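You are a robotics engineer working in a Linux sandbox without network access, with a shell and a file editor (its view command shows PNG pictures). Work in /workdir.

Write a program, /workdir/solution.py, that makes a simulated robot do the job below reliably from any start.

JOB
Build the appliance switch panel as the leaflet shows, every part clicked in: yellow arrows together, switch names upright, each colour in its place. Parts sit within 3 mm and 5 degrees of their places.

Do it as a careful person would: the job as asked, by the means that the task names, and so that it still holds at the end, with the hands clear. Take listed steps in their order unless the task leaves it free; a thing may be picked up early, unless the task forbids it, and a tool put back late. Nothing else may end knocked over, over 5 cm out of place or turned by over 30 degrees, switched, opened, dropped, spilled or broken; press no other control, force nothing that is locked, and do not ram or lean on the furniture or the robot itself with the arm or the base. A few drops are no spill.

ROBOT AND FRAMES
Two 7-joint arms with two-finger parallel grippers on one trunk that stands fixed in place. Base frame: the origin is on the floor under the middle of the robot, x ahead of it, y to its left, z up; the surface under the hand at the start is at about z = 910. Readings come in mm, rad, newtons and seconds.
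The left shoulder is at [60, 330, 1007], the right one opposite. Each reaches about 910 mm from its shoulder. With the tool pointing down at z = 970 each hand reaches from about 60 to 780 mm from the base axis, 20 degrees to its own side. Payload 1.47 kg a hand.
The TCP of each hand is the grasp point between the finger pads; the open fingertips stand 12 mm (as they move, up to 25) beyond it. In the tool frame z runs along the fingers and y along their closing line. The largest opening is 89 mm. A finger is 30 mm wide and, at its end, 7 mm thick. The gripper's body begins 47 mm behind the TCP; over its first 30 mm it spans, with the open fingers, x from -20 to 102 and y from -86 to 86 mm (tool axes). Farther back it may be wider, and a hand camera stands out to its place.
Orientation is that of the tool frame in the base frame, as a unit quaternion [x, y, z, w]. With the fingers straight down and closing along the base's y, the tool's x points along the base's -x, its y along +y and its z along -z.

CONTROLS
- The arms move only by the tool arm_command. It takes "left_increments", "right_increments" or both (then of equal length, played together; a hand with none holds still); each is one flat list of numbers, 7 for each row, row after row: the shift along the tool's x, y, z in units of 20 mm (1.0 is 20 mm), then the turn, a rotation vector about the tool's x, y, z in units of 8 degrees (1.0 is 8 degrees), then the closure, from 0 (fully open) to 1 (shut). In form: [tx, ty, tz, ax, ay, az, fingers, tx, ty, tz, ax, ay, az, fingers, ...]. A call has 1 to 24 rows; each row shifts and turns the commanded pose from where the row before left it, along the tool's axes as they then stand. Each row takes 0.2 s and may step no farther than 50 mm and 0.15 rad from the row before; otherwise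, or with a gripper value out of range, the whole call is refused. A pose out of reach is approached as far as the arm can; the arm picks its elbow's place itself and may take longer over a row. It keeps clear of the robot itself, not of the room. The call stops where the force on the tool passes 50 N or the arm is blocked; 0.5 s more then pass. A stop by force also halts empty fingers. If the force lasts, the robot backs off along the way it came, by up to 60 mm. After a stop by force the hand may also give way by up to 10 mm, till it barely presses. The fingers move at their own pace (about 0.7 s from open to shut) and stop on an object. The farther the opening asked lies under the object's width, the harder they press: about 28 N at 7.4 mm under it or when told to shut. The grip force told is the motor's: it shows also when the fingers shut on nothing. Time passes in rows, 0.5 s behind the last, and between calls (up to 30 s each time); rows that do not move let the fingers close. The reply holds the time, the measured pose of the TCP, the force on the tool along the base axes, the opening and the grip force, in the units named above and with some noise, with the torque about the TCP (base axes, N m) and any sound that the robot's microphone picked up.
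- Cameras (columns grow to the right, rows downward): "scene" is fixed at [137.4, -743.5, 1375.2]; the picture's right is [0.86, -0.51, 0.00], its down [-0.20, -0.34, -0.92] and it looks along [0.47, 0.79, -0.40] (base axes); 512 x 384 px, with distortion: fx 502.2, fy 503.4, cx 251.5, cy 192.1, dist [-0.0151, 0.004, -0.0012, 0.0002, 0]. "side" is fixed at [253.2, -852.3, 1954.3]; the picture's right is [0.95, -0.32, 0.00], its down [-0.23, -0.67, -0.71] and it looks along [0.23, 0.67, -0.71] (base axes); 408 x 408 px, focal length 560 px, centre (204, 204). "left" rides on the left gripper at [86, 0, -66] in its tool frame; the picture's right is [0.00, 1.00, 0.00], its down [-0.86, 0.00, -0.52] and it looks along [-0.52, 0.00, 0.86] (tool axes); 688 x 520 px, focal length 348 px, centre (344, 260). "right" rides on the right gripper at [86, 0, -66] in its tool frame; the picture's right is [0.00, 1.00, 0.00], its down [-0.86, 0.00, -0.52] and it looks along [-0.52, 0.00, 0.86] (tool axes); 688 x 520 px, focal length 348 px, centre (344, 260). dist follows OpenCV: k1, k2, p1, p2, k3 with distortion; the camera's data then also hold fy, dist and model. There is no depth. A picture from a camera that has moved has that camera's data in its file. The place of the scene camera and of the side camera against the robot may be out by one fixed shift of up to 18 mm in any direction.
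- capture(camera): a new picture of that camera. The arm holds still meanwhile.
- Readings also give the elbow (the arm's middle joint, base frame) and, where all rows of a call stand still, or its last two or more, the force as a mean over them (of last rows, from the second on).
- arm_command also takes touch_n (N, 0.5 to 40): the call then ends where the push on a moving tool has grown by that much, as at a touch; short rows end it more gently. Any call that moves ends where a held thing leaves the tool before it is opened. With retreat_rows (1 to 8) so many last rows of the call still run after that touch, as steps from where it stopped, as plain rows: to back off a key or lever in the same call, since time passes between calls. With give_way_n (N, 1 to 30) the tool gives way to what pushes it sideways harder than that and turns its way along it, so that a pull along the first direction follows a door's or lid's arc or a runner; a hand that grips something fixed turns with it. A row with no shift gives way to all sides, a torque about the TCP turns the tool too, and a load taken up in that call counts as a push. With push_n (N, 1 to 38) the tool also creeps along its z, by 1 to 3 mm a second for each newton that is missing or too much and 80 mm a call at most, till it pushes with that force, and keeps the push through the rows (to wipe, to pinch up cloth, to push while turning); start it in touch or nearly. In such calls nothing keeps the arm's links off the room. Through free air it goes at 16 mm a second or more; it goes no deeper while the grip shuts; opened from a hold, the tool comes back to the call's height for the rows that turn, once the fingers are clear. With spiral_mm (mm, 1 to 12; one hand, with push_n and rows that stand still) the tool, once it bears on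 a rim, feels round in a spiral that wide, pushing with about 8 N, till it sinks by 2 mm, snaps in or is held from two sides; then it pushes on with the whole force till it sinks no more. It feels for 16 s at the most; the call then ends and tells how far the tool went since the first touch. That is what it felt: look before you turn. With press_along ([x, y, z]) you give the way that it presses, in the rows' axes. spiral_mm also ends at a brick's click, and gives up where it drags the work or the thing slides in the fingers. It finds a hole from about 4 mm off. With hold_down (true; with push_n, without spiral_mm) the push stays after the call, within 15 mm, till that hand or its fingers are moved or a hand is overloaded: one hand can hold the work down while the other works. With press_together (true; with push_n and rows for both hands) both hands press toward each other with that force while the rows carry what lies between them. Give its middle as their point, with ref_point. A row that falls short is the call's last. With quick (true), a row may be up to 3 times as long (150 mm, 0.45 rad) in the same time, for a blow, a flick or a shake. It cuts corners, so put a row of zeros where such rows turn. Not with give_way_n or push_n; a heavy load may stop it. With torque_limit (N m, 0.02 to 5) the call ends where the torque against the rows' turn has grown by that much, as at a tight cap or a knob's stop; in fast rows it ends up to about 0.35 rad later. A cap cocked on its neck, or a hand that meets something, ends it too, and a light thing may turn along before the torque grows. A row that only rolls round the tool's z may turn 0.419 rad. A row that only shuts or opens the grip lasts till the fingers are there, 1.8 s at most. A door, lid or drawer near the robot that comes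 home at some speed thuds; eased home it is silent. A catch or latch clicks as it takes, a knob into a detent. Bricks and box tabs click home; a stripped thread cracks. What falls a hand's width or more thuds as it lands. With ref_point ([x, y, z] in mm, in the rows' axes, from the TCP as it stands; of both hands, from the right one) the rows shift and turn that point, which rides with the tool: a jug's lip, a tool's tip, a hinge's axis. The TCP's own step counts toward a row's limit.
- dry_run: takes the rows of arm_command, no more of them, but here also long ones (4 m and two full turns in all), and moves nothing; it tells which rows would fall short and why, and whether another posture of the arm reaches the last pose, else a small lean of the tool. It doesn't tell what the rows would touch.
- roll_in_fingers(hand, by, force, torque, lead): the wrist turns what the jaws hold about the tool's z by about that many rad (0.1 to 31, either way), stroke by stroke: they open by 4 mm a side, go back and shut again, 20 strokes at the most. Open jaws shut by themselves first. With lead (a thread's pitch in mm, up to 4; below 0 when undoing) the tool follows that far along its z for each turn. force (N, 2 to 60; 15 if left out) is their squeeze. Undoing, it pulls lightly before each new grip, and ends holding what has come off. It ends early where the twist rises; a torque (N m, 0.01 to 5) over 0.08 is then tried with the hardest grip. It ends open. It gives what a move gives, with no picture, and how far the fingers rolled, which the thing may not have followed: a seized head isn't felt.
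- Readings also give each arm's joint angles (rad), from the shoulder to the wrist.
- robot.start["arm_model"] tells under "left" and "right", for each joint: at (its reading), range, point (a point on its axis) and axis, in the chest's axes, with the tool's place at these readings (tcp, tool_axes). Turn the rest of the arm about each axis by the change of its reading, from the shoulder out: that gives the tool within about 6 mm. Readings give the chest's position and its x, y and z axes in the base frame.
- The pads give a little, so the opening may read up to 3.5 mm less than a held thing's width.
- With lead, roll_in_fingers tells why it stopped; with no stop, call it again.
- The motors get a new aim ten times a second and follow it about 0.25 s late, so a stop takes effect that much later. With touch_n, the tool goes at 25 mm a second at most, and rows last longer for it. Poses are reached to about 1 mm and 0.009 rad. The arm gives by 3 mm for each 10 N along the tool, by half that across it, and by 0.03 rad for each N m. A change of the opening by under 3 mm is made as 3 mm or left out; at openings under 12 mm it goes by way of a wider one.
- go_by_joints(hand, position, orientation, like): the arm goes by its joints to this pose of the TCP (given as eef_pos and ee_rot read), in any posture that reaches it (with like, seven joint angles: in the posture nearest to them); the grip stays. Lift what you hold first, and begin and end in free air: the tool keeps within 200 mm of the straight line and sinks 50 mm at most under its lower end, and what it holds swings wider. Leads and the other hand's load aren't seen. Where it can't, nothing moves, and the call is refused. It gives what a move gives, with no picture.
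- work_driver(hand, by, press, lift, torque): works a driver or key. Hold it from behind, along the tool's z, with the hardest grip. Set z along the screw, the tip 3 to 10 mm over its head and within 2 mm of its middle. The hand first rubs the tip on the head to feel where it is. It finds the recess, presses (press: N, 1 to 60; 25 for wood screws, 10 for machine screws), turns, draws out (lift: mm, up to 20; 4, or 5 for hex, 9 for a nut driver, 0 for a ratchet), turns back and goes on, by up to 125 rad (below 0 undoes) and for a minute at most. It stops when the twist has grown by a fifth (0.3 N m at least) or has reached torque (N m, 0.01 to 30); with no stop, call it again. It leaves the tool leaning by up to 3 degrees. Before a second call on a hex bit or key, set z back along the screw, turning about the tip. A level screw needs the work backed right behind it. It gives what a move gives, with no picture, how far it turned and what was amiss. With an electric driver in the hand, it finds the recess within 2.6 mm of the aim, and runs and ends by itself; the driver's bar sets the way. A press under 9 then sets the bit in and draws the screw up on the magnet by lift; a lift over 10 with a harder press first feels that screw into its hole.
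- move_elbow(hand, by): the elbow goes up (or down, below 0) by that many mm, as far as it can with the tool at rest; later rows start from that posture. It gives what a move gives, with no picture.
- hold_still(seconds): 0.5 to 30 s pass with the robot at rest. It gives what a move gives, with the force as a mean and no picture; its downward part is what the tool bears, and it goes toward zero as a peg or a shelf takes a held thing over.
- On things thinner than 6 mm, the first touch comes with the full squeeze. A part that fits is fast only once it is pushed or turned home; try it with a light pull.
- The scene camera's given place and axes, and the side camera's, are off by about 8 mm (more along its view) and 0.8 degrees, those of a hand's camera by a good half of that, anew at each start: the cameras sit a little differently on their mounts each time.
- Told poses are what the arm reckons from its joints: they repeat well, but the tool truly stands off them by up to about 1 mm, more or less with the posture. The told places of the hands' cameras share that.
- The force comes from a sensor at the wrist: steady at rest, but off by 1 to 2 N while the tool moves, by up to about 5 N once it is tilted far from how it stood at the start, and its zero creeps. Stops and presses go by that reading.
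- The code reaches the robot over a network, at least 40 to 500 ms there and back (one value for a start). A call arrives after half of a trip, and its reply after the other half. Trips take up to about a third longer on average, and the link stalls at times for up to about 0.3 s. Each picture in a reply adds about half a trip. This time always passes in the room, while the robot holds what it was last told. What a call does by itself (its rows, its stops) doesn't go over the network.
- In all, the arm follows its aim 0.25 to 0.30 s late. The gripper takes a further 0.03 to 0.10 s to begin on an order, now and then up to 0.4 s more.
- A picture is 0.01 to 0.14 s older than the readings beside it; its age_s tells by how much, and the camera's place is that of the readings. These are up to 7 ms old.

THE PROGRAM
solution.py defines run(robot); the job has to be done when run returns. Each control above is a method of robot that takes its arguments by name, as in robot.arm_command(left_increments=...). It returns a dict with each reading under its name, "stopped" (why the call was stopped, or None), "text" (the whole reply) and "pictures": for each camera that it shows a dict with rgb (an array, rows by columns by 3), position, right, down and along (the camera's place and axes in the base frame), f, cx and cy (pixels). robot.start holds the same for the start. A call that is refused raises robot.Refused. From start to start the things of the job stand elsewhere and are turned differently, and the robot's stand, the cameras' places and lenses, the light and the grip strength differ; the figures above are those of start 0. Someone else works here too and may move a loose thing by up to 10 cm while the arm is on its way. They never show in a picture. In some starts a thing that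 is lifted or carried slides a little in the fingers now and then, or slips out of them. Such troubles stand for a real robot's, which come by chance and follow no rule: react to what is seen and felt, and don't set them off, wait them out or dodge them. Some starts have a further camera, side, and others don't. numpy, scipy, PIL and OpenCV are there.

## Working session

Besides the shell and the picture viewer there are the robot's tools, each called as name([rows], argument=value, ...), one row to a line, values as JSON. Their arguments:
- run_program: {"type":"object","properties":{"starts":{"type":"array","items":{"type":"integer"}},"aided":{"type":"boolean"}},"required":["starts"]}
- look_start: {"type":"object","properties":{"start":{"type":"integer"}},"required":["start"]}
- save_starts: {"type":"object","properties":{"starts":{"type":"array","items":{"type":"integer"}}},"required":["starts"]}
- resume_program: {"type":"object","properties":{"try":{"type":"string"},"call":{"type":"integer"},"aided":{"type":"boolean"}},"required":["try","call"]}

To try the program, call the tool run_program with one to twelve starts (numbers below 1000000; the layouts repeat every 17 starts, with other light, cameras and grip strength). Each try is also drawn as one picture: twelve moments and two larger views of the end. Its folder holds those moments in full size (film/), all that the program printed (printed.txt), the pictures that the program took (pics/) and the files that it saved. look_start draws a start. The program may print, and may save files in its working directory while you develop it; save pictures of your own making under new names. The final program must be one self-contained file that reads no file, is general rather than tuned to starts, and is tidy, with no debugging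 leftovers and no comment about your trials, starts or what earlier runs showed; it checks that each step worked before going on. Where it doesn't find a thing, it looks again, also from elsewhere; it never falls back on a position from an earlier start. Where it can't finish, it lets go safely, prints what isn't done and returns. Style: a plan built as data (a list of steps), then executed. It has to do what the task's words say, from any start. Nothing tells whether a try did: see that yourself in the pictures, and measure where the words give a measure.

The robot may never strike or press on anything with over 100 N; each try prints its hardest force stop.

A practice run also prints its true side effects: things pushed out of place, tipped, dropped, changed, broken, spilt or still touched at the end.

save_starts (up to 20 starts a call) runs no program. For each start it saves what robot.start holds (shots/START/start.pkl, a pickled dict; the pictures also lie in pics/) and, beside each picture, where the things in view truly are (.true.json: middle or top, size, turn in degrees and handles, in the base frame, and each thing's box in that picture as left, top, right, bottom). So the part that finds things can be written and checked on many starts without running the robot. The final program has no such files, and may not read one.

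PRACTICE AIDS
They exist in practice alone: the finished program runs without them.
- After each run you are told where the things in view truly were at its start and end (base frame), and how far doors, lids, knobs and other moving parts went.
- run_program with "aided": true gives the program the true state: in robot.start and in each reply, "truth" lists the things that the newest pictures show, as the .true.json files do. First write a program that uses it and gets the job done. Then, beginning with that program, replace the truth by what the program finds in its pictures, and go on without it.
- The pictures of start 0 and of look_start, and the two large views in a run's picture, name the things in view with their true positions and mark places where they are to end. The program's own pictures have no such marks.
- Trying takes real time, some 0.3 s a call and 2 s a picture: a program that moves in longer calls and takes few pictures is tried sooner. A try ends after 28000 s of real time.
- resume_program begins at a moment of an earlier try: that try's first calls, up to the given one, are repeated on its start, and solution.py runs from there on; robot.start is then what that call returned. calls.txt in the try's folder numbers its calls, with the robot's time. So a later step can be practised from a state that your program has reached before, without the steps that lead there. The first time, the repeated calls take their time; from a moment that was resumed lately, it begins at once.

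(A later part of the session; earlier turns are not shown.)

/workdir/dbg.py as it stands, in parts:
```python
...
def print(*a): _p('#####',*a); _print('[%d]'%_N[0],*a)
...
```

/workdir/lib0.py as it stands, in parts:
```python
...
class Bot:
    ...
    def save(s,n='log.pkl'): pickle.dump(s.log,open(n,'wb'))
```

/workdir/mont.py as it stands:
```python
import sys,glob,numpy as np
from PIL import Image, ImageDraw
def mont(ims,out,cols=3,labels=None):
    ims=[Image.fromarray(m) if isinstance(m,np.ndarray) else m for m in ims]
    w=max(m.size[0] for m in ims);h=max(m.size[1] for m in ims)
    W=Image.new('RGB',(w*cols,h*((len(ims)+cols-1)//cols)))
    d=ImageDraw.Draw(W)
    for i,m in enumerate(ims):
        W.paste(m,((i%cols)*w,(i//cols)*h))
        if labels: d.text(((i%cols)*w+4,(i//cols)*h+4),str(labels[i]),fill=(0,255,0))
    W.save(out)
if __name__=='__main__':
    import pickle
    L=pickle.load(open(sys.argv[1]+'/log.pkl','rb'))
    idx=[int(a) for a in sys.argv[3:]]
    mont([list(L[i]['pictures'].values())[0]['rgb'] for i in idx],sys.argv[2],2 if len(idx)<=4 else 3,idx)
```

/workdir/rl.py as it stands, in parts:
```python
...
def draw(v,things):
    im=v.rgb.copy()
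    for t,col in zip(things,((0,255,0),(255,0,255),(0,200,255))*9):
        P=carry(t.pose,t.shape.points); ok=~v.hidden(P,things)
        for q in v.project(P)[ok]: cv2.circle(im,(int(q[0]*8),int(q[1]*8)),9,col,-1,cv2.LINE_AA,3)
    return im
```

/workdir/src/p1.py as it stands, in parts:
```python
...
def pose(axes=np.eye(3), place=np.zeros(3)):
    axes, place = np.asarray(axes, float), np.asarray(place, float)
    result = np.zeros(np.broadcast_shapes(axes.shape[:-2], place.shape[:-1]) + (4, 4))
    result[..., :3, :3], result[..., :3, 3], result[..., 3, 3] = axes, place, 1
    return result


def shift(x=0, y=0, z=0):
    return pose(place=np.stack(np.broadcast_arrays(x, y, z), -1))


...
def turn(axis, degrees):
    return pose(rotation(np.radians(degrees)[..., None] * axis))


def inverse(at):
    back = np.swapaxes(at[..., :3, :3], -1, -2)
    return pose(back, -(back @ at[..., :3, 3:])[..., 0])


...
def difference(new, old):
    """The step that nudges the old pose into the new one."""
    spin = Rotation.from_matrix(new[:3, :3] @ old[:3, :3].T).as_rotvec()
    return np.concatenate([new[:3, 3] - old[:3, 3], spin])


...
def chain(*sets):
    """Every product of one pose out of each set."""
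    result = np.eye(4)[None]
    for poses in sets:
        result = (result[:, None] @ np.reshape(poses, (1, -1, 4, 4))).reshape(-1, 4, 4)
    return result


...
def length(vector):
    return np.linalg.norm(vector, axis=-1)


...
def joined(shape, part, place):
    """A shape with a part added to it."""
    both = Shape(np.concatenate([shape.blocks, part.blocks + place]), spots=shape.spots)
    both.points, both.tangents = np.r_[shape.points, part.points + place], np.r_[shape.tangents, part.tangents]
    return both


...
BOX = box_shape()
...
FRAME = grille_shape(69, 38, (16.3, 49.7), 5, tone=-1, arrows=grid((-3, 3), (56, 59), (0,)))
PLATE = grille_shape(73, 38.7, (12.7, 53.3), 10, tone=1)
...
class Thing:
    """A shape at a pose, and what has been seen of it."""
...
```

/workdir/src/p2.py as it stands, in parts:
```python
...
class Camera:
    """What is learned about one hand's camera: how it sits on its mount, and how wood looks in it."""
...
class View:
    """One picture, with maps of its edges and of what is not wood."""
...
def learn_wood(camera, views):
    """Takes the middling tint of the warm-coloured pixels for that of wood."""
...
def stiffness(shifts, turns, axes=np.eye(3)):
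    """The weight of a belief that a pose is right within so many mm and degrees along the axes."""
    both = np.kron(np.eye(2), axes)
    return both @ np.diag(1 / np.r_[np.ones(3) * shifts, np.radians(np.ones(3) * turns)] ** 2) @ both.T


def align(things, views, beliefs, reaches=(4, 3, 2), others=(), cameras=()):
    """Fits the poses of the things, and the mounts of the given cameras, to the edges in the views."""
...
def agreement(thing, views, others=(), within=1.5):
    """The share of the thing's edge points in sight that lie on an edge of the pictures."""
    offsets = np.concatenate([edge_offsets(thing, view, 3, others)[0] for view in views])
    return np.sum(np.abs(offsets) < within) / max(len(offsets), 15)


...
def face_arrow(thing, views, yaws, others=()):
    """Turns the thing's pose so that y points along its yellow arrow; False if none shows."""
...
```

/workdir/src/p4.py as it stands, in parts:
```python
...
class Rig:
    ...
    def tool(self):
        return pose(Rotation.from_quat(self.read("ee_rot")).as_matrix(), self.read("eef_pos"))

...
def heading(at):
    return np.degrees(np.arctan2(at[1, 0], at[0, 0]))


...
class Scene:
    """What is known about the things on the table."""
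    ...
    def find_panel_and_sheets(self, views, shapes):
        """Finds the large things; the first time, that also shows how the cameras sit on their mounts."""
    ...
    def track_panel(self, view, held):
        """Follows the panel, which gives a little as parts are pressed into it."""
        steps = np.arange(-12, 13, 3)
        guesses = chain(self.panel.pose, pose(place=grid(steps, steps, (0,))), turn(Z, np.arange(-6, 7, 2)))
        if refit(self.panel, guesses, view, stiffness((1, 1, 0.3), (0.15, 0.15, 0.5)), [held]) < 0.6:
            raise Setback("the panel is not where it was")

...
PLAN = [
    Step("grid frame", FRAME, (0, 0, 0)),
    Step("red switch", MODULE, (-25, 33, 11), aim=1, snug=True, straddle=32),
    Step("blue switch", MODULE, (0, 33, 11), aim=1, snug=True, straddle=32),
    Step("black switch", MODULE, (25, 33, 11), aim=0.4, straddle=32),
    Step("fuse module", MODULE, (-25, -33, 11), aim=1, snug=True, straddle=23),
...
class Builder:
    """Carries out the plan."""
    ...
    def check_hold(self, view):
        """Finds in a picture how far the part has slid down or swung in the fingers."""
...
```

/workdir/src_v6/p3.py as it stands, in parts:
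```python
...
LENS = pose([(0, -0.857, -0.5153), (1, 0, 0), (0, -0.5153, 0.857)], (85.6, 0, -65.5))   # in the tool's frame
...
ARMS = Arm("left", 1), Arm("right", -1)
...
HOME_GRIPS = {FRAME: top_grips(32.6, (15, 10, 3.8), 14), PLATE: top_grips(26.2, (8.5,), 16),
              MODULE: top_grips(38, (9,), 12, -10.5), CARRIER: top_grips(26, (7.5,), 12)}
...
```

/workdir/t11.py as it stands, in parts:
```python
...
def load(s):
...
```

```bash
cd /workdir && wc -l runs/031_start104/calls.txt; ls runs/031_start104/pics | grep png | tr '\n' ' ' | cut -c1-3500; echo; grep -n arm_command runs/031_start104/calls.txt | tail -60 | cut -c1-200
```

```text
1394 runs/031_start104/calls.txt
000_left.png 000_right.png 000_scene.png 000_side.png 005_right.png 009_right.png 013_right.png 017_right.png 020_right.png 023_right.png 025_right.png 029_right.png 031_right.png 035_right.png 040_right.png 043_right.png 050_left.png 054_left.png 058_left.png 063_left.png 066_left.png 069_left.png 071_left.png 075_left.png 079_left.png 082_left.png 087_left.png 090_left.png 093_left.png 096_left.png 1001_left.png 1004_left.png 1006_left.png 1009_left.png 100_left.png 1013_left.png 1015_left.png 1020_right.png 1022_right.png 1025_right.png 1029_right.png 1032_right.png 1036_right.png 1039_right.png 103_left.png 1041_right.png 1043_right.png 1046_right.png 1048_right.png 1051_right.png 1055_right.png 1057_right.png 1061_right.png 1063_right.png 1066_right.png 1069_right.png 1073_right.png 1076_right.png 1079_right.png 1081_right.png 1083_right.png 1086_right.png 1088_right.png 1091_right.png 1095_right.png 1097_right.png 1102_left.png 1104_left.png 1106_left.png 1109_left.png 110_right.png 1112_left.png 1115_left.png 1118_left.png 1120_left.png 1122_left.png 1125_left.png 1128_left.png 1132_left.png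 1136_left.png 1138_left.png 1142_left.png 1144_left.png 1147_left.png 1151_left.png 1154_left.png 1158_left.png 1161_left.png 1163_left.png 1165_left.png 1168_left.png 1170_left.png 1173_left.png 1177_left.png 1179_left.png 1186_right.png 1188_right.png 1192_right.png 1196_right.png 1199_right.png 1201_right.png 1204_right.png 1206_right.png 1208_right.png 120_right.png 1211_right.png 1213_right.png 1216_right.png 1220_right.png 1222_right.png 1226_right.png 1228_right.png 1231_right.png 1234_right.png 1237_right.png 1240_right.png 1243_right.png 1245_right.png 1247_right.png 1250_right.png 1252_right.png 1255_right.png 1260_right.png 1262_right.png 1267_left.png 1269_left.png 1271_left.png 1274_left.png 1277_left.png 1280_left.png 1283_left.png 1285_left.png 1287_left.png 1290_left.png 1293_left.png 1296_left.png 1300_left.png 1302_left.png 1306_left.png 1308_left.png 1310_left.png 1313_left.png 1316_left.png 1319_left.png 1322_left.png 1324_left.png 1327_left.png 1330_left.png 1333_left.png 1336_left.png 1340_left.png 1342_left.png 1346_right.png 1348_right.png 1351_right.png 1354_right.png 1357_right.png 1360_right.png 1363_right.png 1365_right.png 1367_right.png 1370_right.png 1372_right.png 1375_right.png 1379_right.png 1381_right.png 1385_right.png 1387_right.png 1390_right.png 1395_right.png 1398_right.png 1402_right.png 1405_right.png 1407_right.png 1409_right.png 1412_right.png 1414_right.png 1417_right.png 141_left.png 1421_right.png 1423_right.png 1428_left.png 1430_left.png 1433_left.png 1437_left.png 1440_left.png 1444_left.png 1447_left.png 1449_left.png 144_left.png 1451_left.png 1454_left.png 1456_left.png 1459_left.png 1463_left.png 1465_left.png 150_left.png 158_left.png 164_left.png 169_left.png 175_left.png 187_left.png 193_left.png 198_left.png 205_right.png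 213_right.png 232_right.png 234_right.png 237_right.png 248_right.png 254_right.png 257_right.png 262_right.png 272_right.png 278_right.png 283_right.png 287_right.png 296_right.png 312_right.png 316_right.png 324_left.png 334_left.png 339_left.png 344_left.png 350_right.png 358_right.png 375_right.png 377_right.png 382_right.png 393_right.png 395_right.png 398_right.png 401_right.png 404_right.png 407_right.png 411_right.png 413_right.png 415_right.png 418_right.png 420_right.png 423_right.png 427_right.png 429_right.png 435_left.png 437_left.png 440_left.png 444_lef

545:545 1058.3 s arm_command
549:549 1065.0 s arm_command
552:552 1068.3 s arm_command
553:553 1072.3 s arm_command
554:554 1073.4 s arm_command
555:555 1075.5 s arm_command
556:556 1077.4 s arm_command
561:561 1086.1 s arm_command
562:562 1088.3 s arm_command
563:563 1090.7 s arm_command
564:564 1092.4 s arm_command
569:569 1099.6 s arm_command
574:574 1111.0 s arm_command
578:578 1116.5 s arm_command
579:579 1120.4 s arm_command
580:580 1122.5 s arm_command
581:581 1124.3 s arm_command
587:587 1134.7 s arm_command
588:588 1137.2 s arm_command
589:589 1138.7 s arm_command
590:590 1140.5 s arm_command
595:595 1148.6 s arm_command
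601:601 1160.9 s arm_command
606:606 1171.4 s arm_command
607:607 1175.3 s arm_command
608:608 1177.4 s arm_command
609:609 1179.2 s arm_command
614:614 1189.2 s arm_command
615:615 1190.3 s arm_command
616:616 1191.8 s arm_command
617:617 1197.6 s arm_command
618:618 1199.5 s arm_command
619:619 1201.5 s arm_command
620:620 1203.4 s arm_command
621:621 1205.4 s arm_command
622:622 1207.3 s arm_command
623:623 1208.9 s arm_command
624:624 1210.4 s arm_command
627:627 1215.3 s arm_command
633:633 1225.1 s arm_command
637:637 1232.6 s arm_command
638:638 1236.4 s arm_command
639:639 1237.9 s arm_command
640:640 1239.6 s arm_command
644:644 1246.7 s arm_command
645:645 1247.9 s arm_command
646:646 1251.9 s arm_command
647:647 1253.8 s arm_command
648:648 1255.4 s arm_command
649:649 1257.0 s arm_command
650:650 1258.7 s arm_command
652:652 1263.3 s arm_command
653:653 1267.0 s arm_command
654:654 1272.8 s arm_command
655:655 1275.4 s arm_command
656:656 1281.1 s arm_command
657:657 1283.7 s arm_command
658:658 1285.6 s arm_command
659:659 1287.2 s arm_command
661:661 1291.0 s arm_command
```

```bash
cd /workdir && sed -n 622,672p runs/031_start104/calls.txt | tr '\n' ';'; echo; ls runs/031_start104/pics | grep png | sort -n | awk -F_ '$1>640 && $1<760' | tr '\n' ' '; cat runs/031_start104/pics/702_right.json; python3 -c "
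from PIL import Image
ims=[Image.open(f'runs/031_start104/pics/{n}_right.png').convert('RGB') for n in (694,702,721,723)]
W=Image.new('RGB',(688*2,520*2))
for i,im in enumerate(ims): W.paste(im,((i%2)*688,(i//2)*520))
W.save('/tmp/a.png')
"
```

```text
622 1207.3 s arm_command;623 1208.9 s arm_command;624 1210.4 s arm_command;625 1212.2 s go_by_joints;626 1213.5 s go_by_joints;627 1215.3 s arm_command;628 1215.7 s capture;629 1218.1 s go_by_joints;630 1218.5 s capture;631 1221.0 s go_by_joints;632 1223.4 s go_by_joints;633 1225.1 s arm_command;634 1227.9 s go_by_joints;635 1230.7 s go_by_joints;636 1231.1 s capture;637 1232.6 s arm_command;638 1236.4 s arm_command;639 1237.9 s arm_command;640 1239.6 s arm_command;641 1241.3 s go_by_joints;642 1243.7 s go_by_joints;643 1244.1 s capture;644 1246.7 s arm_command;645 1247.9 s arm_command;646 1251.9 s arm_command;647 1253.8 s arm_command;648 1255.4 s arm_command;649 1257.0 s arm_command;650 1258.7 s arm_command;651 1259.9 s go_by_joints;652 1263.3 s arm_command;653 1267.0 s arm_command;654 1272.8 s arm_command;655 1275.4 s arm_command;656 1281.1 s arm_command;657 1283.7 s arm_command;658 1285.6 s arm_command;659 1287.2 s arm_command;660 1289.1 s go_by_joints;661 1291.0 s arm_command;662 1291.4 s capture;663 1293.7 s go_by_joints;664 1294.0 s capture;665 1296.1 s go_by_joints;666 1298.2 s go_by_joints;667 1300.1 s go_by_joints;668 1300.5 s capture;669 1302.9 s go_by_joints;670 1303.3 s capture;671 1305.5 s go_by_joints;672 1307.2 s go_by_joints;
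643_left.png 648_left.png 653_left.png 657_left.png 662_left.png 671_left.png 686_left.png 688_left.png 694_right.png 702_right.png 721_right.png 723_right.png 727_right.png 729_right.png 733_right.png 736_right.png 739_right.png 742_right.png 745_right.png 747_right.png 749_right.png 752_right.png 754_right.png 757_right.png {"position": [646.7, -96.5, 1130.7], "right": [-0.1094, -0.994, 0.0065], "down": [-0.8514, 0.097, 0.5155], "along": [-0.5131, 0.0508, -0.8568], "f": 347.5, "cx": 344.0, "cy": 260.0, "age_s": 0.051}
```

View /tmp/a.png

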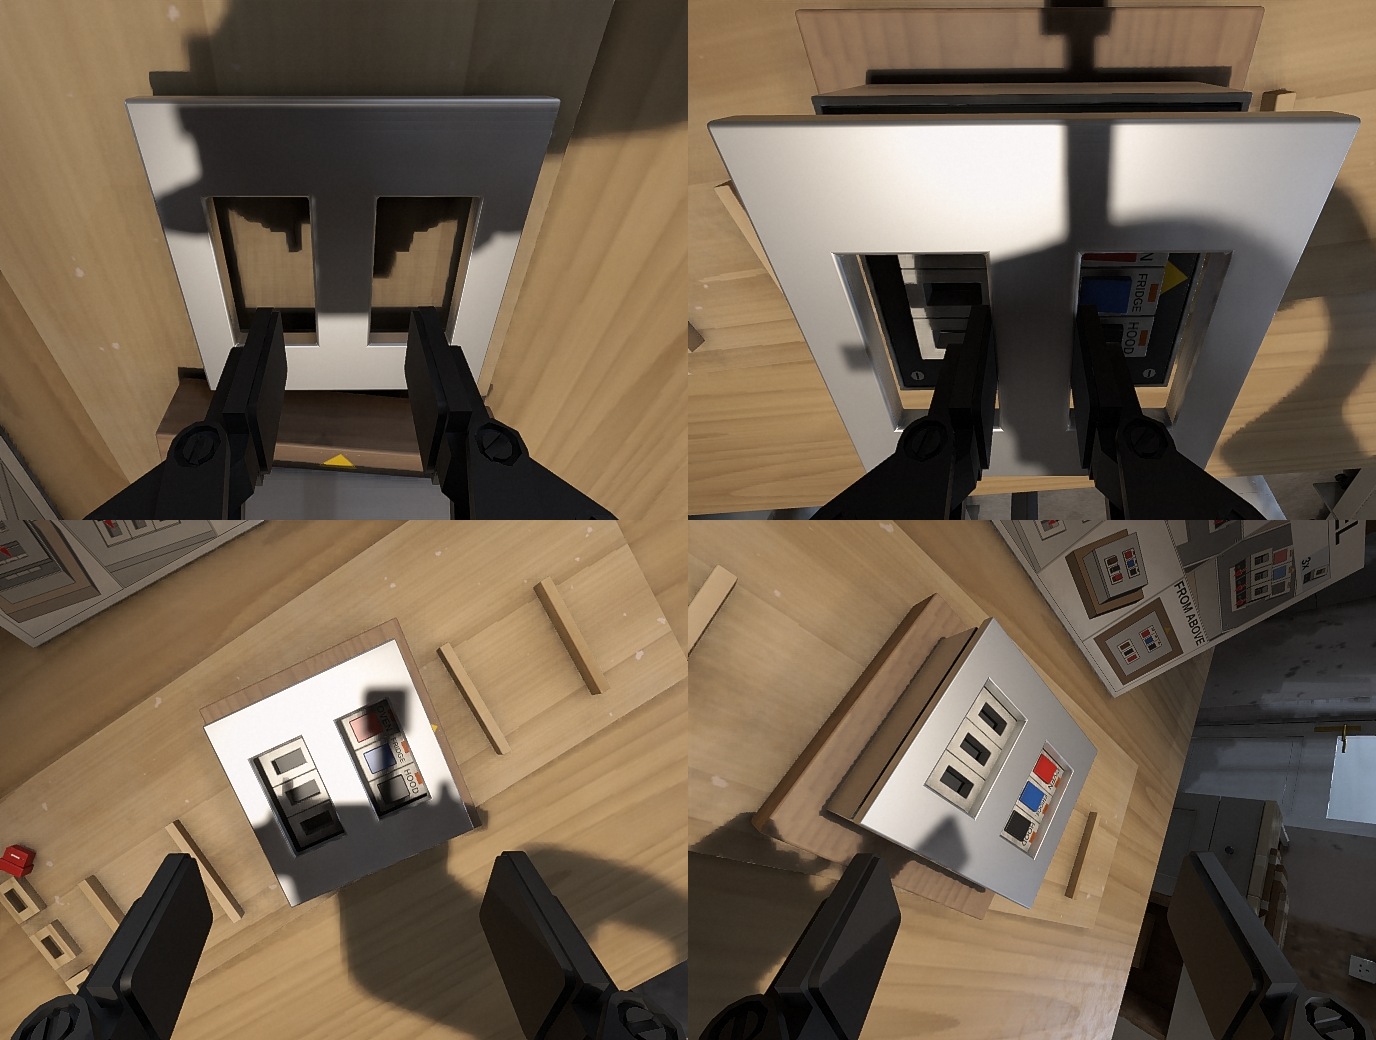

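```bash
cd /workdir && cat rl.py; cat t23.py; cat mk.sh; cat ed.py; cat src/dbg.py 2>/dev/null || cat dbg.py
```

```text
import time,sys,pickle,glob,json
exec(''.join(open(f'src/p{i}.py').read() for i in(1,2,3,4)))
from PIL import Image
from mont import mont
np.set_printoptions(precision=1,suppress=True,linewidth=200)
class Run:
    def __init__(s,n):
        s.d=glob.glob('runs/%03d_*'%n if isinstance(n,int) else 'runs/'+n)[0]; s.pics,s.state=pickle.load(open(s.d+'/pics.pkl','rb'))[:2]
        s.cams={}
        for i,h in enumerate(('left','right')):
            c=s.cams[h]=Camera(); c.mount=s.state[0][0][i]; c.wood_tint,c.wood_light=s.state[0][1][i]
        s.files=[(np.array(json.load(open(f))['position']),f[:-5]+'.png') for f in sorted(glob.glob(s.d+'/pics/*.json')) if 'true' not in f and ('left' in f or 'right' in f)]
    def view(s,n):
        p=s.pics[n]; T=p['told']; c=[(abs(i-n-2),f) for i,(q,f) in enumerate(s.files) if length(q-T[:3,3])<0.06]; f=min(c)[1]
        v=View(dict(rgb=np.array(Image.open(f).convert('RGB')),position=T[:3,3],right=T[:3,0],down=T[:3,1],along=T[:3,2],f=347.5,cx=344,cy=260),s.cams[p['hand']],p['tool'],p['opening']); v.truth=p['truth']; v.n=n; v.info=p; return v
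def draw(v,things):
    im=v.rgb.copy()
    for t,col in zip(things,((0,255,0),(255,0,255),(0,200,255))*9):
        P=carry(t.pose,t.shape.points); ok=~v.hidden(P,things)
        for q in v.project(P)[ok]: cv2.circle(im,(int(q[0]*8),int(q[1]*8)),9,col,-1,cv2.LINE_AA,3)
    return im
# survey regression: small parts found vs truth
import time,sys,pickle
import rl; from rl import *
from z1 import truths,survey
def views_for(s):
    if s.isdigit():
        cams={a:Camera() for a in ARMS}; L=survey(int(s)); V=[]
        for l in L[2:11]+L[12:21]+L[:2]:
            h,p=list(l['pictures'].items())[0]; st=l['state']
            V.append(View(p,cams[ARMS[h=='right']],pose(Rotation.from_quat(st[h+'_ee_rot']).as_matrix(),st[h+'_eef_pos']),st[h+'_opening']))
        for c in cams.values(): learn_wood(c,[v for v in V if v.camera is c])
        return cams,V,truths(L)
    R=Run(s); V=[R.view(i) for i in range(20)]; T={}
    for c in R.cams.values(): c.mount=np.eye(4)
    for v in V:
        for t in v.truth: T[t['name']+str(tuple(np.round(np.array(t['centre'])/9)))]=t
    return {a:R.cams[a.name] for a in ARMS},V,T
_b=blobs; NB=[]
def bl(*a,**k):
    r=_b(*a,**k); NB.append(len(r)); return r
rl.blobs=bl
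SC=[]; _f=find_small
def fs(*a):
    r=_f(*a); SC.append(float(r[1])); return r
rl.find_small=fs
for s in sys.argv[1:]:
    t0=time.time(); cams,V,T=views_for(s); NB.clear(); SC.clear()
    class G: cameras=cams
    S=Scene(G,list(PLAN)); S.interpret(V,[x.shape for x in PLAN]); out=[]
    for k,t in T.items():
        if 'module' in k or 'carrier' in k:
            p=min(S.loose[2:],key=lambda p:length(p.middle-t['centre'])); d=length(p.middle-t['centre']); tilt=np.degrees(np.arccos(np.clip(p.pose[2,2],-1,1)))
            if d>4 or abs(tilt-t['tilt'])>12 or (p.name and p.name not in k): out.append('%s d %.0f tilt %.0f/%d %s'%(k[:18],d,tilt,t['tilt'],p.name))
    import resource; print('MB',resource.getrusage(0).ru_maxrss//1024,[(p.name[:3],round(float(p.redness),2)) for p in S.loose if p.redness]); sc=sorted([round(x,2) for x in SC]); print(s,[x for x in sc if 0.52<x<0.85],len(S.loose),'spots',len(S.spots),int((S.spots[:,2]>915).sum()),'of',len(level_spots(S.fixtures[0])),'blobs',NB,'%.0fs'%(time.time()-t0),out,flush=True)
#!/bin/sh
cd /workdir; cat src/p1.py src/p2.py src/p3.py src/p4.py > solution.py; [ "$1" = final ] || cat dbg.py >> solution.py; python3 -m py_compile solution.py; wc -l solution.py
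def sub(f,a,b):
    s=open(f).read(); assert s.count(a)==1,(f,a,s.count(a)); open(f,'w').write(s.replace(a,b))
def between(f,a,z,b):
    s=open(f).read(); assert s.count(a)==1,(f,a,s.count(a)); i=s.index(a); j=s.index(z,i+len(a)); open(f,'w').write(s[:i]+b+s[j:])


# ======================= debug harness (not part of the final file)
import time as _t, pickle as _pk, traceback as _tb
np.set_printoptions(precision=1, suppress=True, linewidth=220)
_T0=_t.time(); _N=[0,0]; _TRUTH={}; _PICS=[]; _LOG=open('dbg.txt','w'); _print=print
def _p(*a):
    _print('%4.0f'%(_t.time()-_T0),*a,file=_LOG,flush=True)
def print(*a): _p('#####',*a); _print('[%d]'%_N[0],*a)
_call=Rig.call
def _c(self,control,**k):
    _N[0]+=1; r=None
    try:
        r=_call(self,control,**k); return r
    except Refusal as e: _p('REFUSED',str(e)[:150]); raise
    finally:
        R=self.readings; h=self.arm.name
        if control=='capture' and r:
            self._truth=r.get('truth') or []
        else:
            ex={a:b for a,b in k.items() if a in('touch_n','push_n','spiral_mm')}
            n=len(k.get(h+'_increments',[]))//7
            notes=[x[:70] for x in R['text'].split('\n') if x.startswith(('heard','the ')) ]
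            _p('    c%d'%_N[0],h[0],control[:3],n or '',ex or '',np.array(R[h+'_eef_pos']),'F',np.array(R[h+'_force']),'o',R[h+'_opening'],(R['stopped'] or '')[18:90],notes or '',
               ('dq %.2f'%np.abs(np.array(R[h+'_joint angles'])-k['like']).max()) if 'like' in k else '')
Rig.call=_c
_look=Rig.look
def _l(self):
    v=_look(self); v.n=_N[1]; _N[1]+=1; v.truth=self._truth; v.hand=self.arm.name
    _PICS.append(dict(n=v.n,hand=v.hand,jpg=cv2.imencode('.png',v.rgb)[1] if 0 else None,told=v.told,tool=v.tool,opening=v.opening,truth=v.truth,call=_N[0]))
    _p('    c%d'%_N[0],'PIC',v.n); return v
Rig.look=_l
def _err(t,views):
    tr=[x for v in views[-1:] for x in v.truth]
    if not tr: return ''
    key={FRAME:'grid',PLATE:'plate',MODULE:'module',CARRIER:'carrier'}.get(t.shape,'back box')
    tr=[x for x in tr if key in x['name']]
    if not tr: return ''
    mid=t.middle if key!='back box' else carry(t.pose,np.array([[0,0,-42.5]]))[0]
    x=min(tr,key=lambda x:length(mid-x['centre']))
    return 'TRUE %s d%s tilt %.0f/%s yaw %.1f/%s'%(x['name'],mid+t.pose[:3,2]*2*('switch' in x['name'])-x['centre'],np.degrees(np.arccos(min(t.pose[2,2],1))),x['tilt'],heading(t.pose),x['yaw'])
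def _ov(tag,v,things):
    im=v.rgb.copy()
    for t,col in zip(things,((0,255,0),(255,0,255),(0,200,255))*9):
        P=carry(t.pose,t.shape.points); ok=~v.hidden(P,things)
        for q in v.project(P)[ok]: cv2.circle(im,(int(q[0]*8),int(q[1]*8)),7,col,-1,cv2.LINE_AA,3)
    cv2.putText(im,'%d %s'%(v.n,tag),(4,16),0,.55,(0,255,0),2); cv2.imwrite('ov_%03d_%s.jpg'%(v.n,tag),im[...,::-1],[1,88])
def _wrap(cls,name,after=None):
    f=getattr(cls,name)
    def g(self,*a,**k):
        _p(name,*[x.name for x in a if isinstance(x,(Thing,Step))]); r=None
        try: r=f(self,*a,**k); return r
        finally:
            if after:
                try: after(self,r,*a)
                except Exception: _p(_tb.format_exc())
    setattr(cls,name,g)
def _a_int(s,r,views,w):
    _p('  mounts',[difference(c.mount,np.eye(4))*(1,1,1,57,57,57) for c in s.rig.cameras.values()],'spots',len(s.spots))
    _STATE.append(([c.mount for c in s.rig.cameras.values()],[(c.wood_tint,c.wood_light) for c in s.rig.cameras.values()]))
    if s.panel:
        class V: truth=[x for v in views for x in v.truth]
        for t in [s.panel]+s.loose+s.fixtures: _p('  ',t.name,t.middle,'%.0f'%heading(t.pose),'%.2f'%agreement(t,best_views(views,t.middle,[]) or views,[o for o in s.cover(t) if o is not t]),_err(t,[V]) if t not in s.fixtures else '')
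        for v in views[7:9]+views[19:21]: _ov('survey',v,[s.panel]+s.loose+s.fixtures)
_STATE=[]; MOST_SETBACKS=6
_wrap(Scene,'interpret',_a_int)
def _a_ins(s,r,t):
    _p('  ->',t.name,t.sure,'red %.2f'%t.redness if t.redness else '',t.middle,'z',np.round(t.pose[:3,2],2).tolist(),'agr',np.array([agreement(t,[v],s.cover(t)) for v in t.views])*100,_err(t,t.views))
    for v in t.views[:2]: _ov('insp',v,[t])
_wrap(Scene,'inspect',_a_ins)
_ib=Scene.inspect_box
def _ib2(s):
    n=len(s.panel.views); _ib(s); t=s.panel
    if len(t.views)>n:
        _p('  box',t.pose[:3,3],'agr',np.array([agreement(t,[v]) for v in t.views])*100,_err(t,t.views))
        for v in t.views: _ov('box',v,[t])
Scene.inspect_box=_ib2
def _a_nm(s,r,*a):
    if r:
        part,m,h=r; A=part.pose@m.grip; B=m.target@m.grip
        _p('  MOVE',part.name,'HOME' if h else 'up' if m.target[2,2]>.9 else 'lying',m.arm.name,'cost %.1f'%m.cost,'w %.0f/%.0f'%(m.grips.width,m.grips.opening),'' if m.grips.square else 'ROUGH','tilt %.0f -> %.0f'%tuple(np.degrees(np.arccos(-T[2,2]))*np.sign(T[2,0]+1e-6) for T in(A,B)),m.target[:3,3])
_wrap(Builder,'next_move',_a_nm)
for _n in('pick','set_down','insert','press','let_go'): _wrap(Builder,_n)
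_wrap(Scene,'search',lambda s,r,st:_p('  found',[(t.name,t.middle) for t in s.loose[-1:]]))
_ch=Builder.check_hold
def _ch2(s,v):
    old=s.rig.load.pose; _PICS[v.n]['hold']=([FRAME,PLATE,MODULE,CARRIER].index(s.rig.load.shape),old); _ch(s,v); t=s.rig.held; d=difference(s.rig.load.pose,old)*(1,1,1,57,57,57)
    _p('  hold',d,'agr %.2f'%agreement(t,[v]),_err(t,[v])); _ov('hold',v,[t]); return t
Builder.check_hold=_ch2
_fh=Builder.feel_hold
def _fh2(s,seat):
    old=s.rig.load.pose
    try: _fh(s,seat)
    finally:
        if s.rig.load: _p('  felt',difference(s.rig.load.pose,old)[:3])
Builder.feel_hold=_fh2
_tp=Scene.track_panel
def _tp2(s,v,held):
    old=s.panel.pose; _PICS[v.n]['panel']=(old,len(s.panel.shape.blocks),held.pose)
    try: _tp(s,v,held)
    finally:
        t=s.panel; _p('  panel',difference(t.pose,old)*(1,1,1,57,57,57),'agr %.2f'%agreement(t,[v],[held],2),_err(t,[v])); _ov('hold',v,[held,t])
Scene.track_panel=_tp2
_al=align
def align(things,views,beliefs,reaches=(4,3,2),others=(),cameras=()):
    import sys; fn=sys._getframe(1).f_code.co_name; old=things[0].pose
    _al(things,views,beliefs,reaches,others,cameras)
    if fn in('pick',):
        t=things[0]; _p('  align',fn,difference(t.pose,old)*(1,1,1,57,57,57),'agr %.2f'%agreement(t,views[-1:],others,2.5 if fn=='pick' else 2),_err(t,views))
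        _ov(fn,views[-1],[t]+(list(others) if fn!='pick' else []))
_run=run
def run(robot):
    try: _run(robot)
    except Exception: print(_tb.format_exc())
    _pk.dump((_PICS,_STATE),open('pics.pkl','wb')); import resource; _print('MB',resource.getrusage(0).ru_maxrss//1024,'cpu %.0f'%_t.process_time(),'calls',_N,'real %.0f'%(_t.time()-_T0))
```

```bash
cd /workdir && ls runs/031_start104/pics | grep png | sort -n | head -40 | tr '\n' ' '; ls runs/031_start104/film; cat runs/031_start104/pics/694_right.json; echo; cat runs/031_start104/pics/721_right.json; ls runs | tail -30
```

```text
000_left.png 000_right.png 000_scene.png 000_side.png 005_right.png 009_right.png 013_right.png 017_right.png 020_right.png 023_right.png 025_right.png 029_right.png 031_right.png 035_right.png 040_right.png 043_right.png 050_left.png 054_left.png 058_left.png 063_left.png 066_left.png 069_left.png 071_left.png 075_left.png 079_left.png 082_left.png 087_left.png 090_left.png 093_left.png 096_left.png 100_left.png 103_left.png 110_right.png 120_right.png 141_left.png 144_left.png 150_left.png 158_left.png 164_left.png 169_left.png 00_0s.png
01_47s.png
02_150s.png
03_233s.png
04_365s.png
05_555s.png
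06_855s.png
07_1056s.png
08_1303s.png
09_1605s.png
10_2194s.png
11_2557s.png
{"position": [557.4, -370.3, 1069.6], "right": [-0.999, -0.0444, 0.0002], "down": [-0.0379, 0.8569, 0.514], "along": [-0.023, 0.5135, -0.8578], "f": 347.5, "cx": 344.0, "cy": 260.0, "age_s": 0.03}
{"position": [582.7, -100.2, 1269.9], "right": [-0.5014, -0.8652, 0.0033], "down": [-0.8599, 0.4987, 0.1096], "along": [-0.0965, 0.0522, -0.994], "f": 347.5, "cx": 344.0, "cy": 260.0, "age_s": 0.021}026_start48
026_start49
026_start50
027_start41
027_start48
027_start49
027_start50
028_start52
028_start56
028_start57
028_start59
028_start60
028_start61
028_start62
028_start63
029_start69
029_start72
029_start73
029_start75
029_start79
029_start81
029_start82
029_start83
030_start69
031_start102
031_start103
031_start104
031_start105
031_start106
031_start107
```

```bash
cd /workdir && export OMP_NUM_THREADS=1 OPENBLAS_NUM_THREADS=1 && cat > fl.py <<'EOF'
# loader for the pictures of final (undebugged) runs
import rl; from rl import *
import os
class Final:
    def __init__(s,d):
        s.d='runs/'+d; s.cams={a:Camera() for a in ARMS}
        s.list=sorted([(int(os.path.basename(f).split('_')[0]),os.path.basename(f).split('_')[1][:-4]) for f in glob.glob(s.d+'/pics/*.png') if not os.path.basename(f).startswith('000')])
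    def view(s,n,opening=89):
        h=dict(s.list)[n]; p=json.load(open(f'{s.d}/pics/{n:03d}_{h}.json')); p['rgb']=np.array(Image.open(f'{s.d}/pics/{n:03d}_{h}.png').convert('RGB'))
        v=View(p,s.cams[ARMS[h=='right']],np.eye(4),opening); v.tool=v.told@inverse(LENS); v.n=n; return v
    def calibrate(s):
        f=s.d+'/calib.pkl'
        if os.path.exists(f):
            st=pickle.load(open(f,'rb'))
        else:
            V=[s.view(n) for n,h in s.list[:24]]
            for c in s.cams.values(): learn_wood(c,[v for v in V if v.camera is c])
            class G: cameras=s.cams
            S=Scene(G,list(PLAN)); panel,sheets=S.find_panel_and_sheets(V,[FRAME,PLATE])
            st=([(c.mount,c.wood_tint,c.wood_light) for c in s.cams.values()],panel.pose,[x.pose for x in sheets]); pickle.dump(st,open(f,'wb'))
        for c,x in zip(s.cams.values(),st[0]): c.mount,c.wood_tint,c.wood_light=x
        return st[1],st[2]
def panel_shape(k):
    sh=BOX
    for st in PLAN[:k]: sh=joined(sh,st.shape,np.array(st.seat))
    return sh
EOF
cat > t30.py <<'EOF'
from fl import *
R=Final('031_start104'); P,sheets=R.calibrate(); print(P[:3,3],heading(P),[ (s[:3,3],heading(s)) for s in sheets])
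print([difference(c.mount,np.eye(4))*(1,1,1,57,57,57) for c in R.cams.values()])
box=Thing(BOX,P); V=[R.view(n) for n in (93,96)]
print([n for n in R.list[24:32]])
align([box],V,[stiffness(2,1)],(6,4,3,2)); face_arrow(box,V,[0,90,180,270]); print('box',box.pose[:3,3],heading(box.pose),agreement(box,V))
pickle.dump(box.pose,open('/tmp/box104.pkl','wb'))
plate=Thing(PLATE,sheets[1]); V=[R.view(n) for n in (686,688)]
align([plate],V,[stiffness(2,1)],(6,4,3,2)); print('plate',plate.pose[:3,3],heading(plate.pose),agreement(plate,V))
v=R.view(694,42); old=plate.pose; align([plate],[v],[stiffness((1.2,1.2,.3),(.2,.2,.5))],(6,4,3,2)); print('pick',difference(plate.pose,old)*(1,1,1,57,57,57),agreement(plate,[v],(),2.5))
print('tool in plate',(inverse(plate.pose)@v.tool).round(2))
ims=[draw(v,[plate])]
panel=Thing(panel_shape(7),box.pose); V=[R.view(n) for n in (721,723)]
pl=Thing(PLATE,panel.pose@shift(0,0,21)); align([panel,pl],V,[stiffness(3,1),stiffness(3,2)],(8,6,4,3,2)); print('after: panel',panel.pose[:3,3],heading(panel.pose),agreement(panel,V,[pl]),'plate in panel',difference(inverse(panel.pose)@pl.pose,np.eye(4))*(1,1,1,57,57,57),agreement(pl,V,[panel]))
ims+=[draw(v,[pl,panel]) for v in V]
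pickle.dump((panel.pose,pl.pose),open('/tmp/after104.pkl','wb'))
v=R.view(702,24); print('tool in panel',(inverse(panel.pose)@v.tool).round(2))
g=HOME_GRIPS[PLATE].poses
best=min(chain(turn(Z,[0,180]),g),key=lambda G:length(difference(panel.pose@shift(0,0,45)@G,v.tool)*(1,1,1,57,57,57)))
held=Thing(PLATE,v.tool@inverse(best)); print('nominal held in panel',difference(inverse(panel.pose)@held.pose,np.eye(4))*(1,1,1,57,57,57))
ims+=[draw(v,[held,panel])]
W=Image.new('RGB',(688*2,520*2))
for i,im in enumerate(ims): W.paste(Image.fromarray(im),((i%2)*688,(i//2)*520))
W.save('/tmp/a.png')
EOF
time python3 t30.py
```

```text
[ 562.8  -88.  1003.5] 174.0484126998232 [(array([536.3, 140.5, 937.8]), np.float64(92.38651683588529)), (array([ 554. , -283.9,  942.3]), np.float64(92.43644410437545))]
[array([ 4.7,  2.6,  1. , -0.1,  0.1, -0.1]), array([-0.8, -0.5,  1.2, -0.3,  0.1,  0.3])]
[(93, 'left'), (96, 'left'), (100, 'left'), (103, 'left'), (110, 'right'), (120, 'right'), (141, 'left'), (144, 'left')]
box [ 562.8  -88.8 1003.6] 173.99805553809028 0.9831223628691983
plate [ 553.5 -284.1  941.7] 92.59228721669314 0.9010416666666666
pick [ 0.6  0.1  0.   0.1 -0.1 -0.2] 0.9873417721518988
tool in plate [[-1.  -0.   0.  -1. ]
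 [-0.   1.   0.   0.2]
 [-0.   0.  -1.  62.2]
 [ 0.   0.   0.   1. ]]
after: panel [ 561.2  -88.6 1004.3] 173.77881632270262 0.9591836734693877 plate in panel [ 1.4 -2.7 20.2  0.   0.3 -0. ] 0.9114583333333334
tool in panel [[-1.   0.  -0.   0.2]
 [ 0.   1.   0.  -1.3]
 [ 0.   0.  -1.  61. ]
 [ 0.   0.   0.   1. ]]
nominal held in panel [ 0.1 -1.1 44.6  0.6  0.4 -0.1]
real	0m9.131s
user	0m8.641s
sys	0m0.326s
```

View /tmp/a.png

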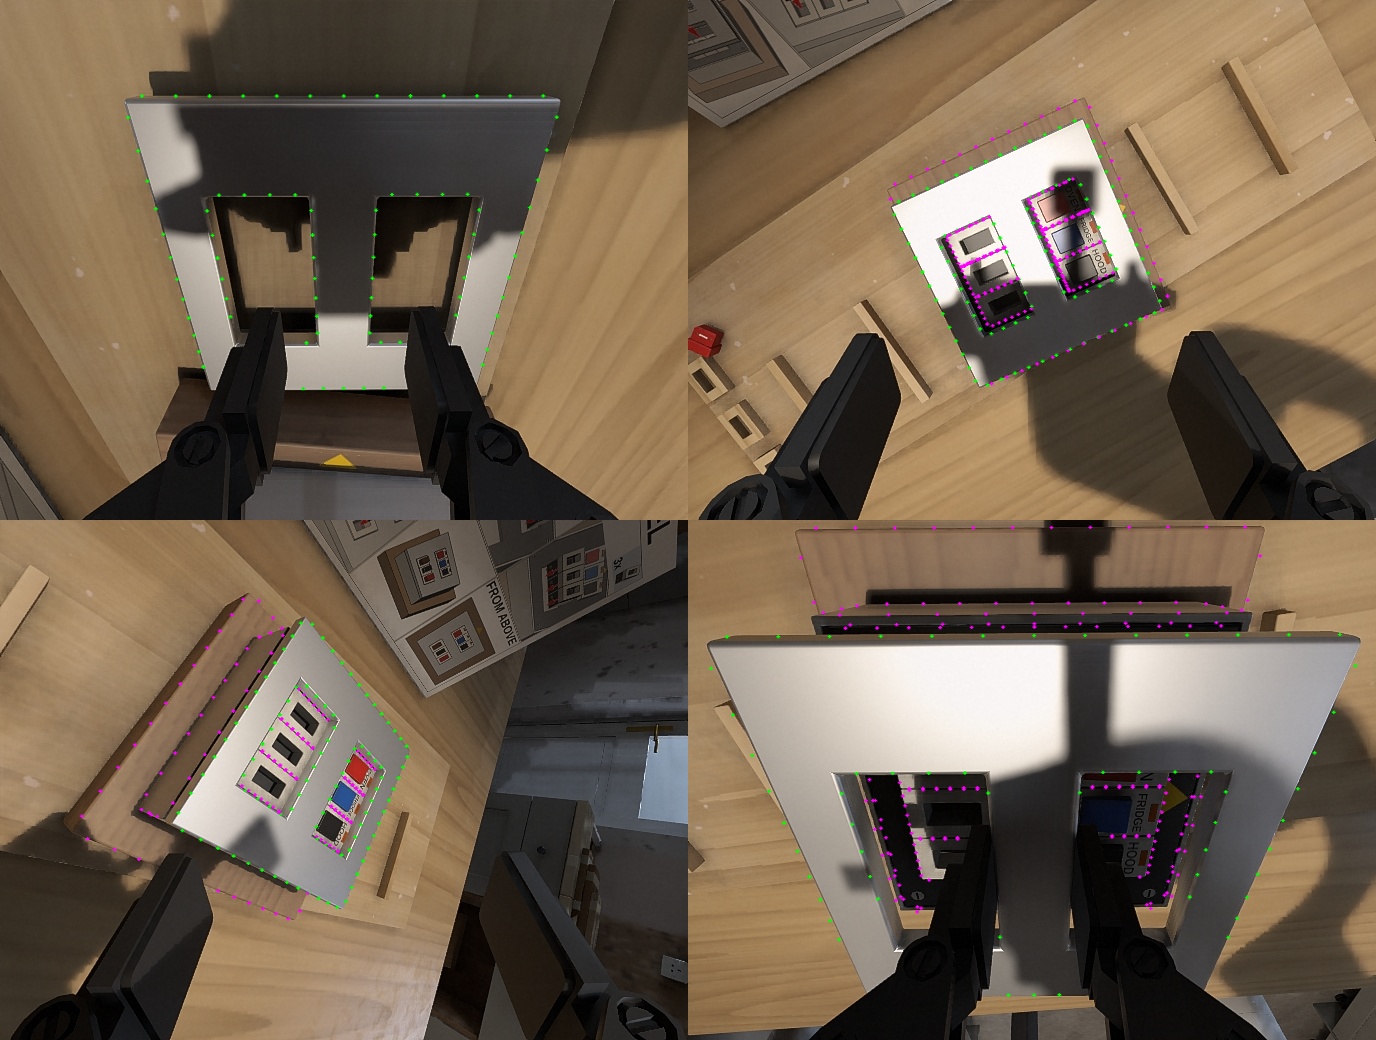

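```bash
cd /workdir && export OMP_NUM_THREADS=1 OPENBLAS_NUM_THREADS=1 && cat > t31.py <<'EOF'
from fl import *
R=Final('031_start104'); P,sheets=R.calibrate()
PP,_=pickle.load(open('/tmp/after104.pkl','rb')); B=pickle.load(open('/tmp/box104.pkl','rb'))
K=(1,1,1,57,57,57)
v=R.view(702,24)
g=HOME_GRIPS[PLATE].poses
best=min(g,key=lambda G:min(length(difference(PP@shift(0,0,45)@w@G,v.tool)*K) for w in turn(Z,[0,180])))
class Rg:
    tool=v.tool; load=Thing(PLATE,inverse(best))
    @property
    def held(s): return Thing(s.load.shape,s.tool@s.load.pose)
b=Builder.__new__(Builder); b.rig=Rg(); old=b.rig.load.pose
print('agr nominal',agreement(b.rig.held,[v]))
b.check_hold(v); print('hold',difference(b.rig.load.pose,old)*K,agreement(b.rig.held,[v]))
held=b.rig.held
free=Thing(PLATE,held.pose); align([free],[v],[stiffness(5,5)],(8,6,4,3,2)); print('free',difference(inverse(v.tool)@free.pose,old)*K,agreement(free,[v]))
print('free in panel',difference(inverse(PP)@free.pose,np.eye(4))*K if heading(inverse(PP)@free.pose)**2<100 else difference(inverse(PP)@free.pose@turn(Z,180),np.eye(4))*K)
S=Scene.__new__(Scene)
for name,start in(('after',PP),('box',B),('plan',None)):
    if start is None:
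        start=min([v.tool@inverse(best)@w@shift(0,0,-45) for w in turn(Z,[0,180])],key=lambda T:length(difference(T,PP)*K))
    S.panel=Thing(panel_shape(7),start); S.track_panel(v,held); print(name,difference(inverse(PP)@start,np.eye(4))*K,'->',difference(inverse(PP)@S.panel.pose,np.eye(4))*K,agreement(S.panel,[v],[held],2))
im=draw(v,[held,S.panel]); Image.fromarray(im).resize((1376,1040),Image.LANCZOS).save('/tmp/a.png')
EOF
time python3 t31.py
```

```text
agr nominal 0.5964912280701754
hold [ 0.2 -0.2  1.  -0.4 -1.1 -0.2] 0.8035714285714286
free [ 0.3 -0.4  1.1 -0.9 -0.3 -0.2] 0.8421052631578947
free in panel [-0.2 -1.5 43.5  1.5  0.   0.1]
after [0. 0. 0. 0. 0. 0.] -> [ 0.  -0.4 -0.2  0.   0.1  0.2] 0.9588235294117647
box [-1.6  0.  -0.7  0.4  0.2  0.2] -> [ 0.8 -0.3 -0.6  0.4  0.  -0.7] 0.9130434782608695
plan [-0.2 -0.6 -0.3  0.6  0.4 -0.1] -> [ 0.1 -0.5 -0.4  0.6  0.3  0.2] 0.9523809523809523
real	0m4.384s
user	0m4.255s
sys	0m0.108s
```

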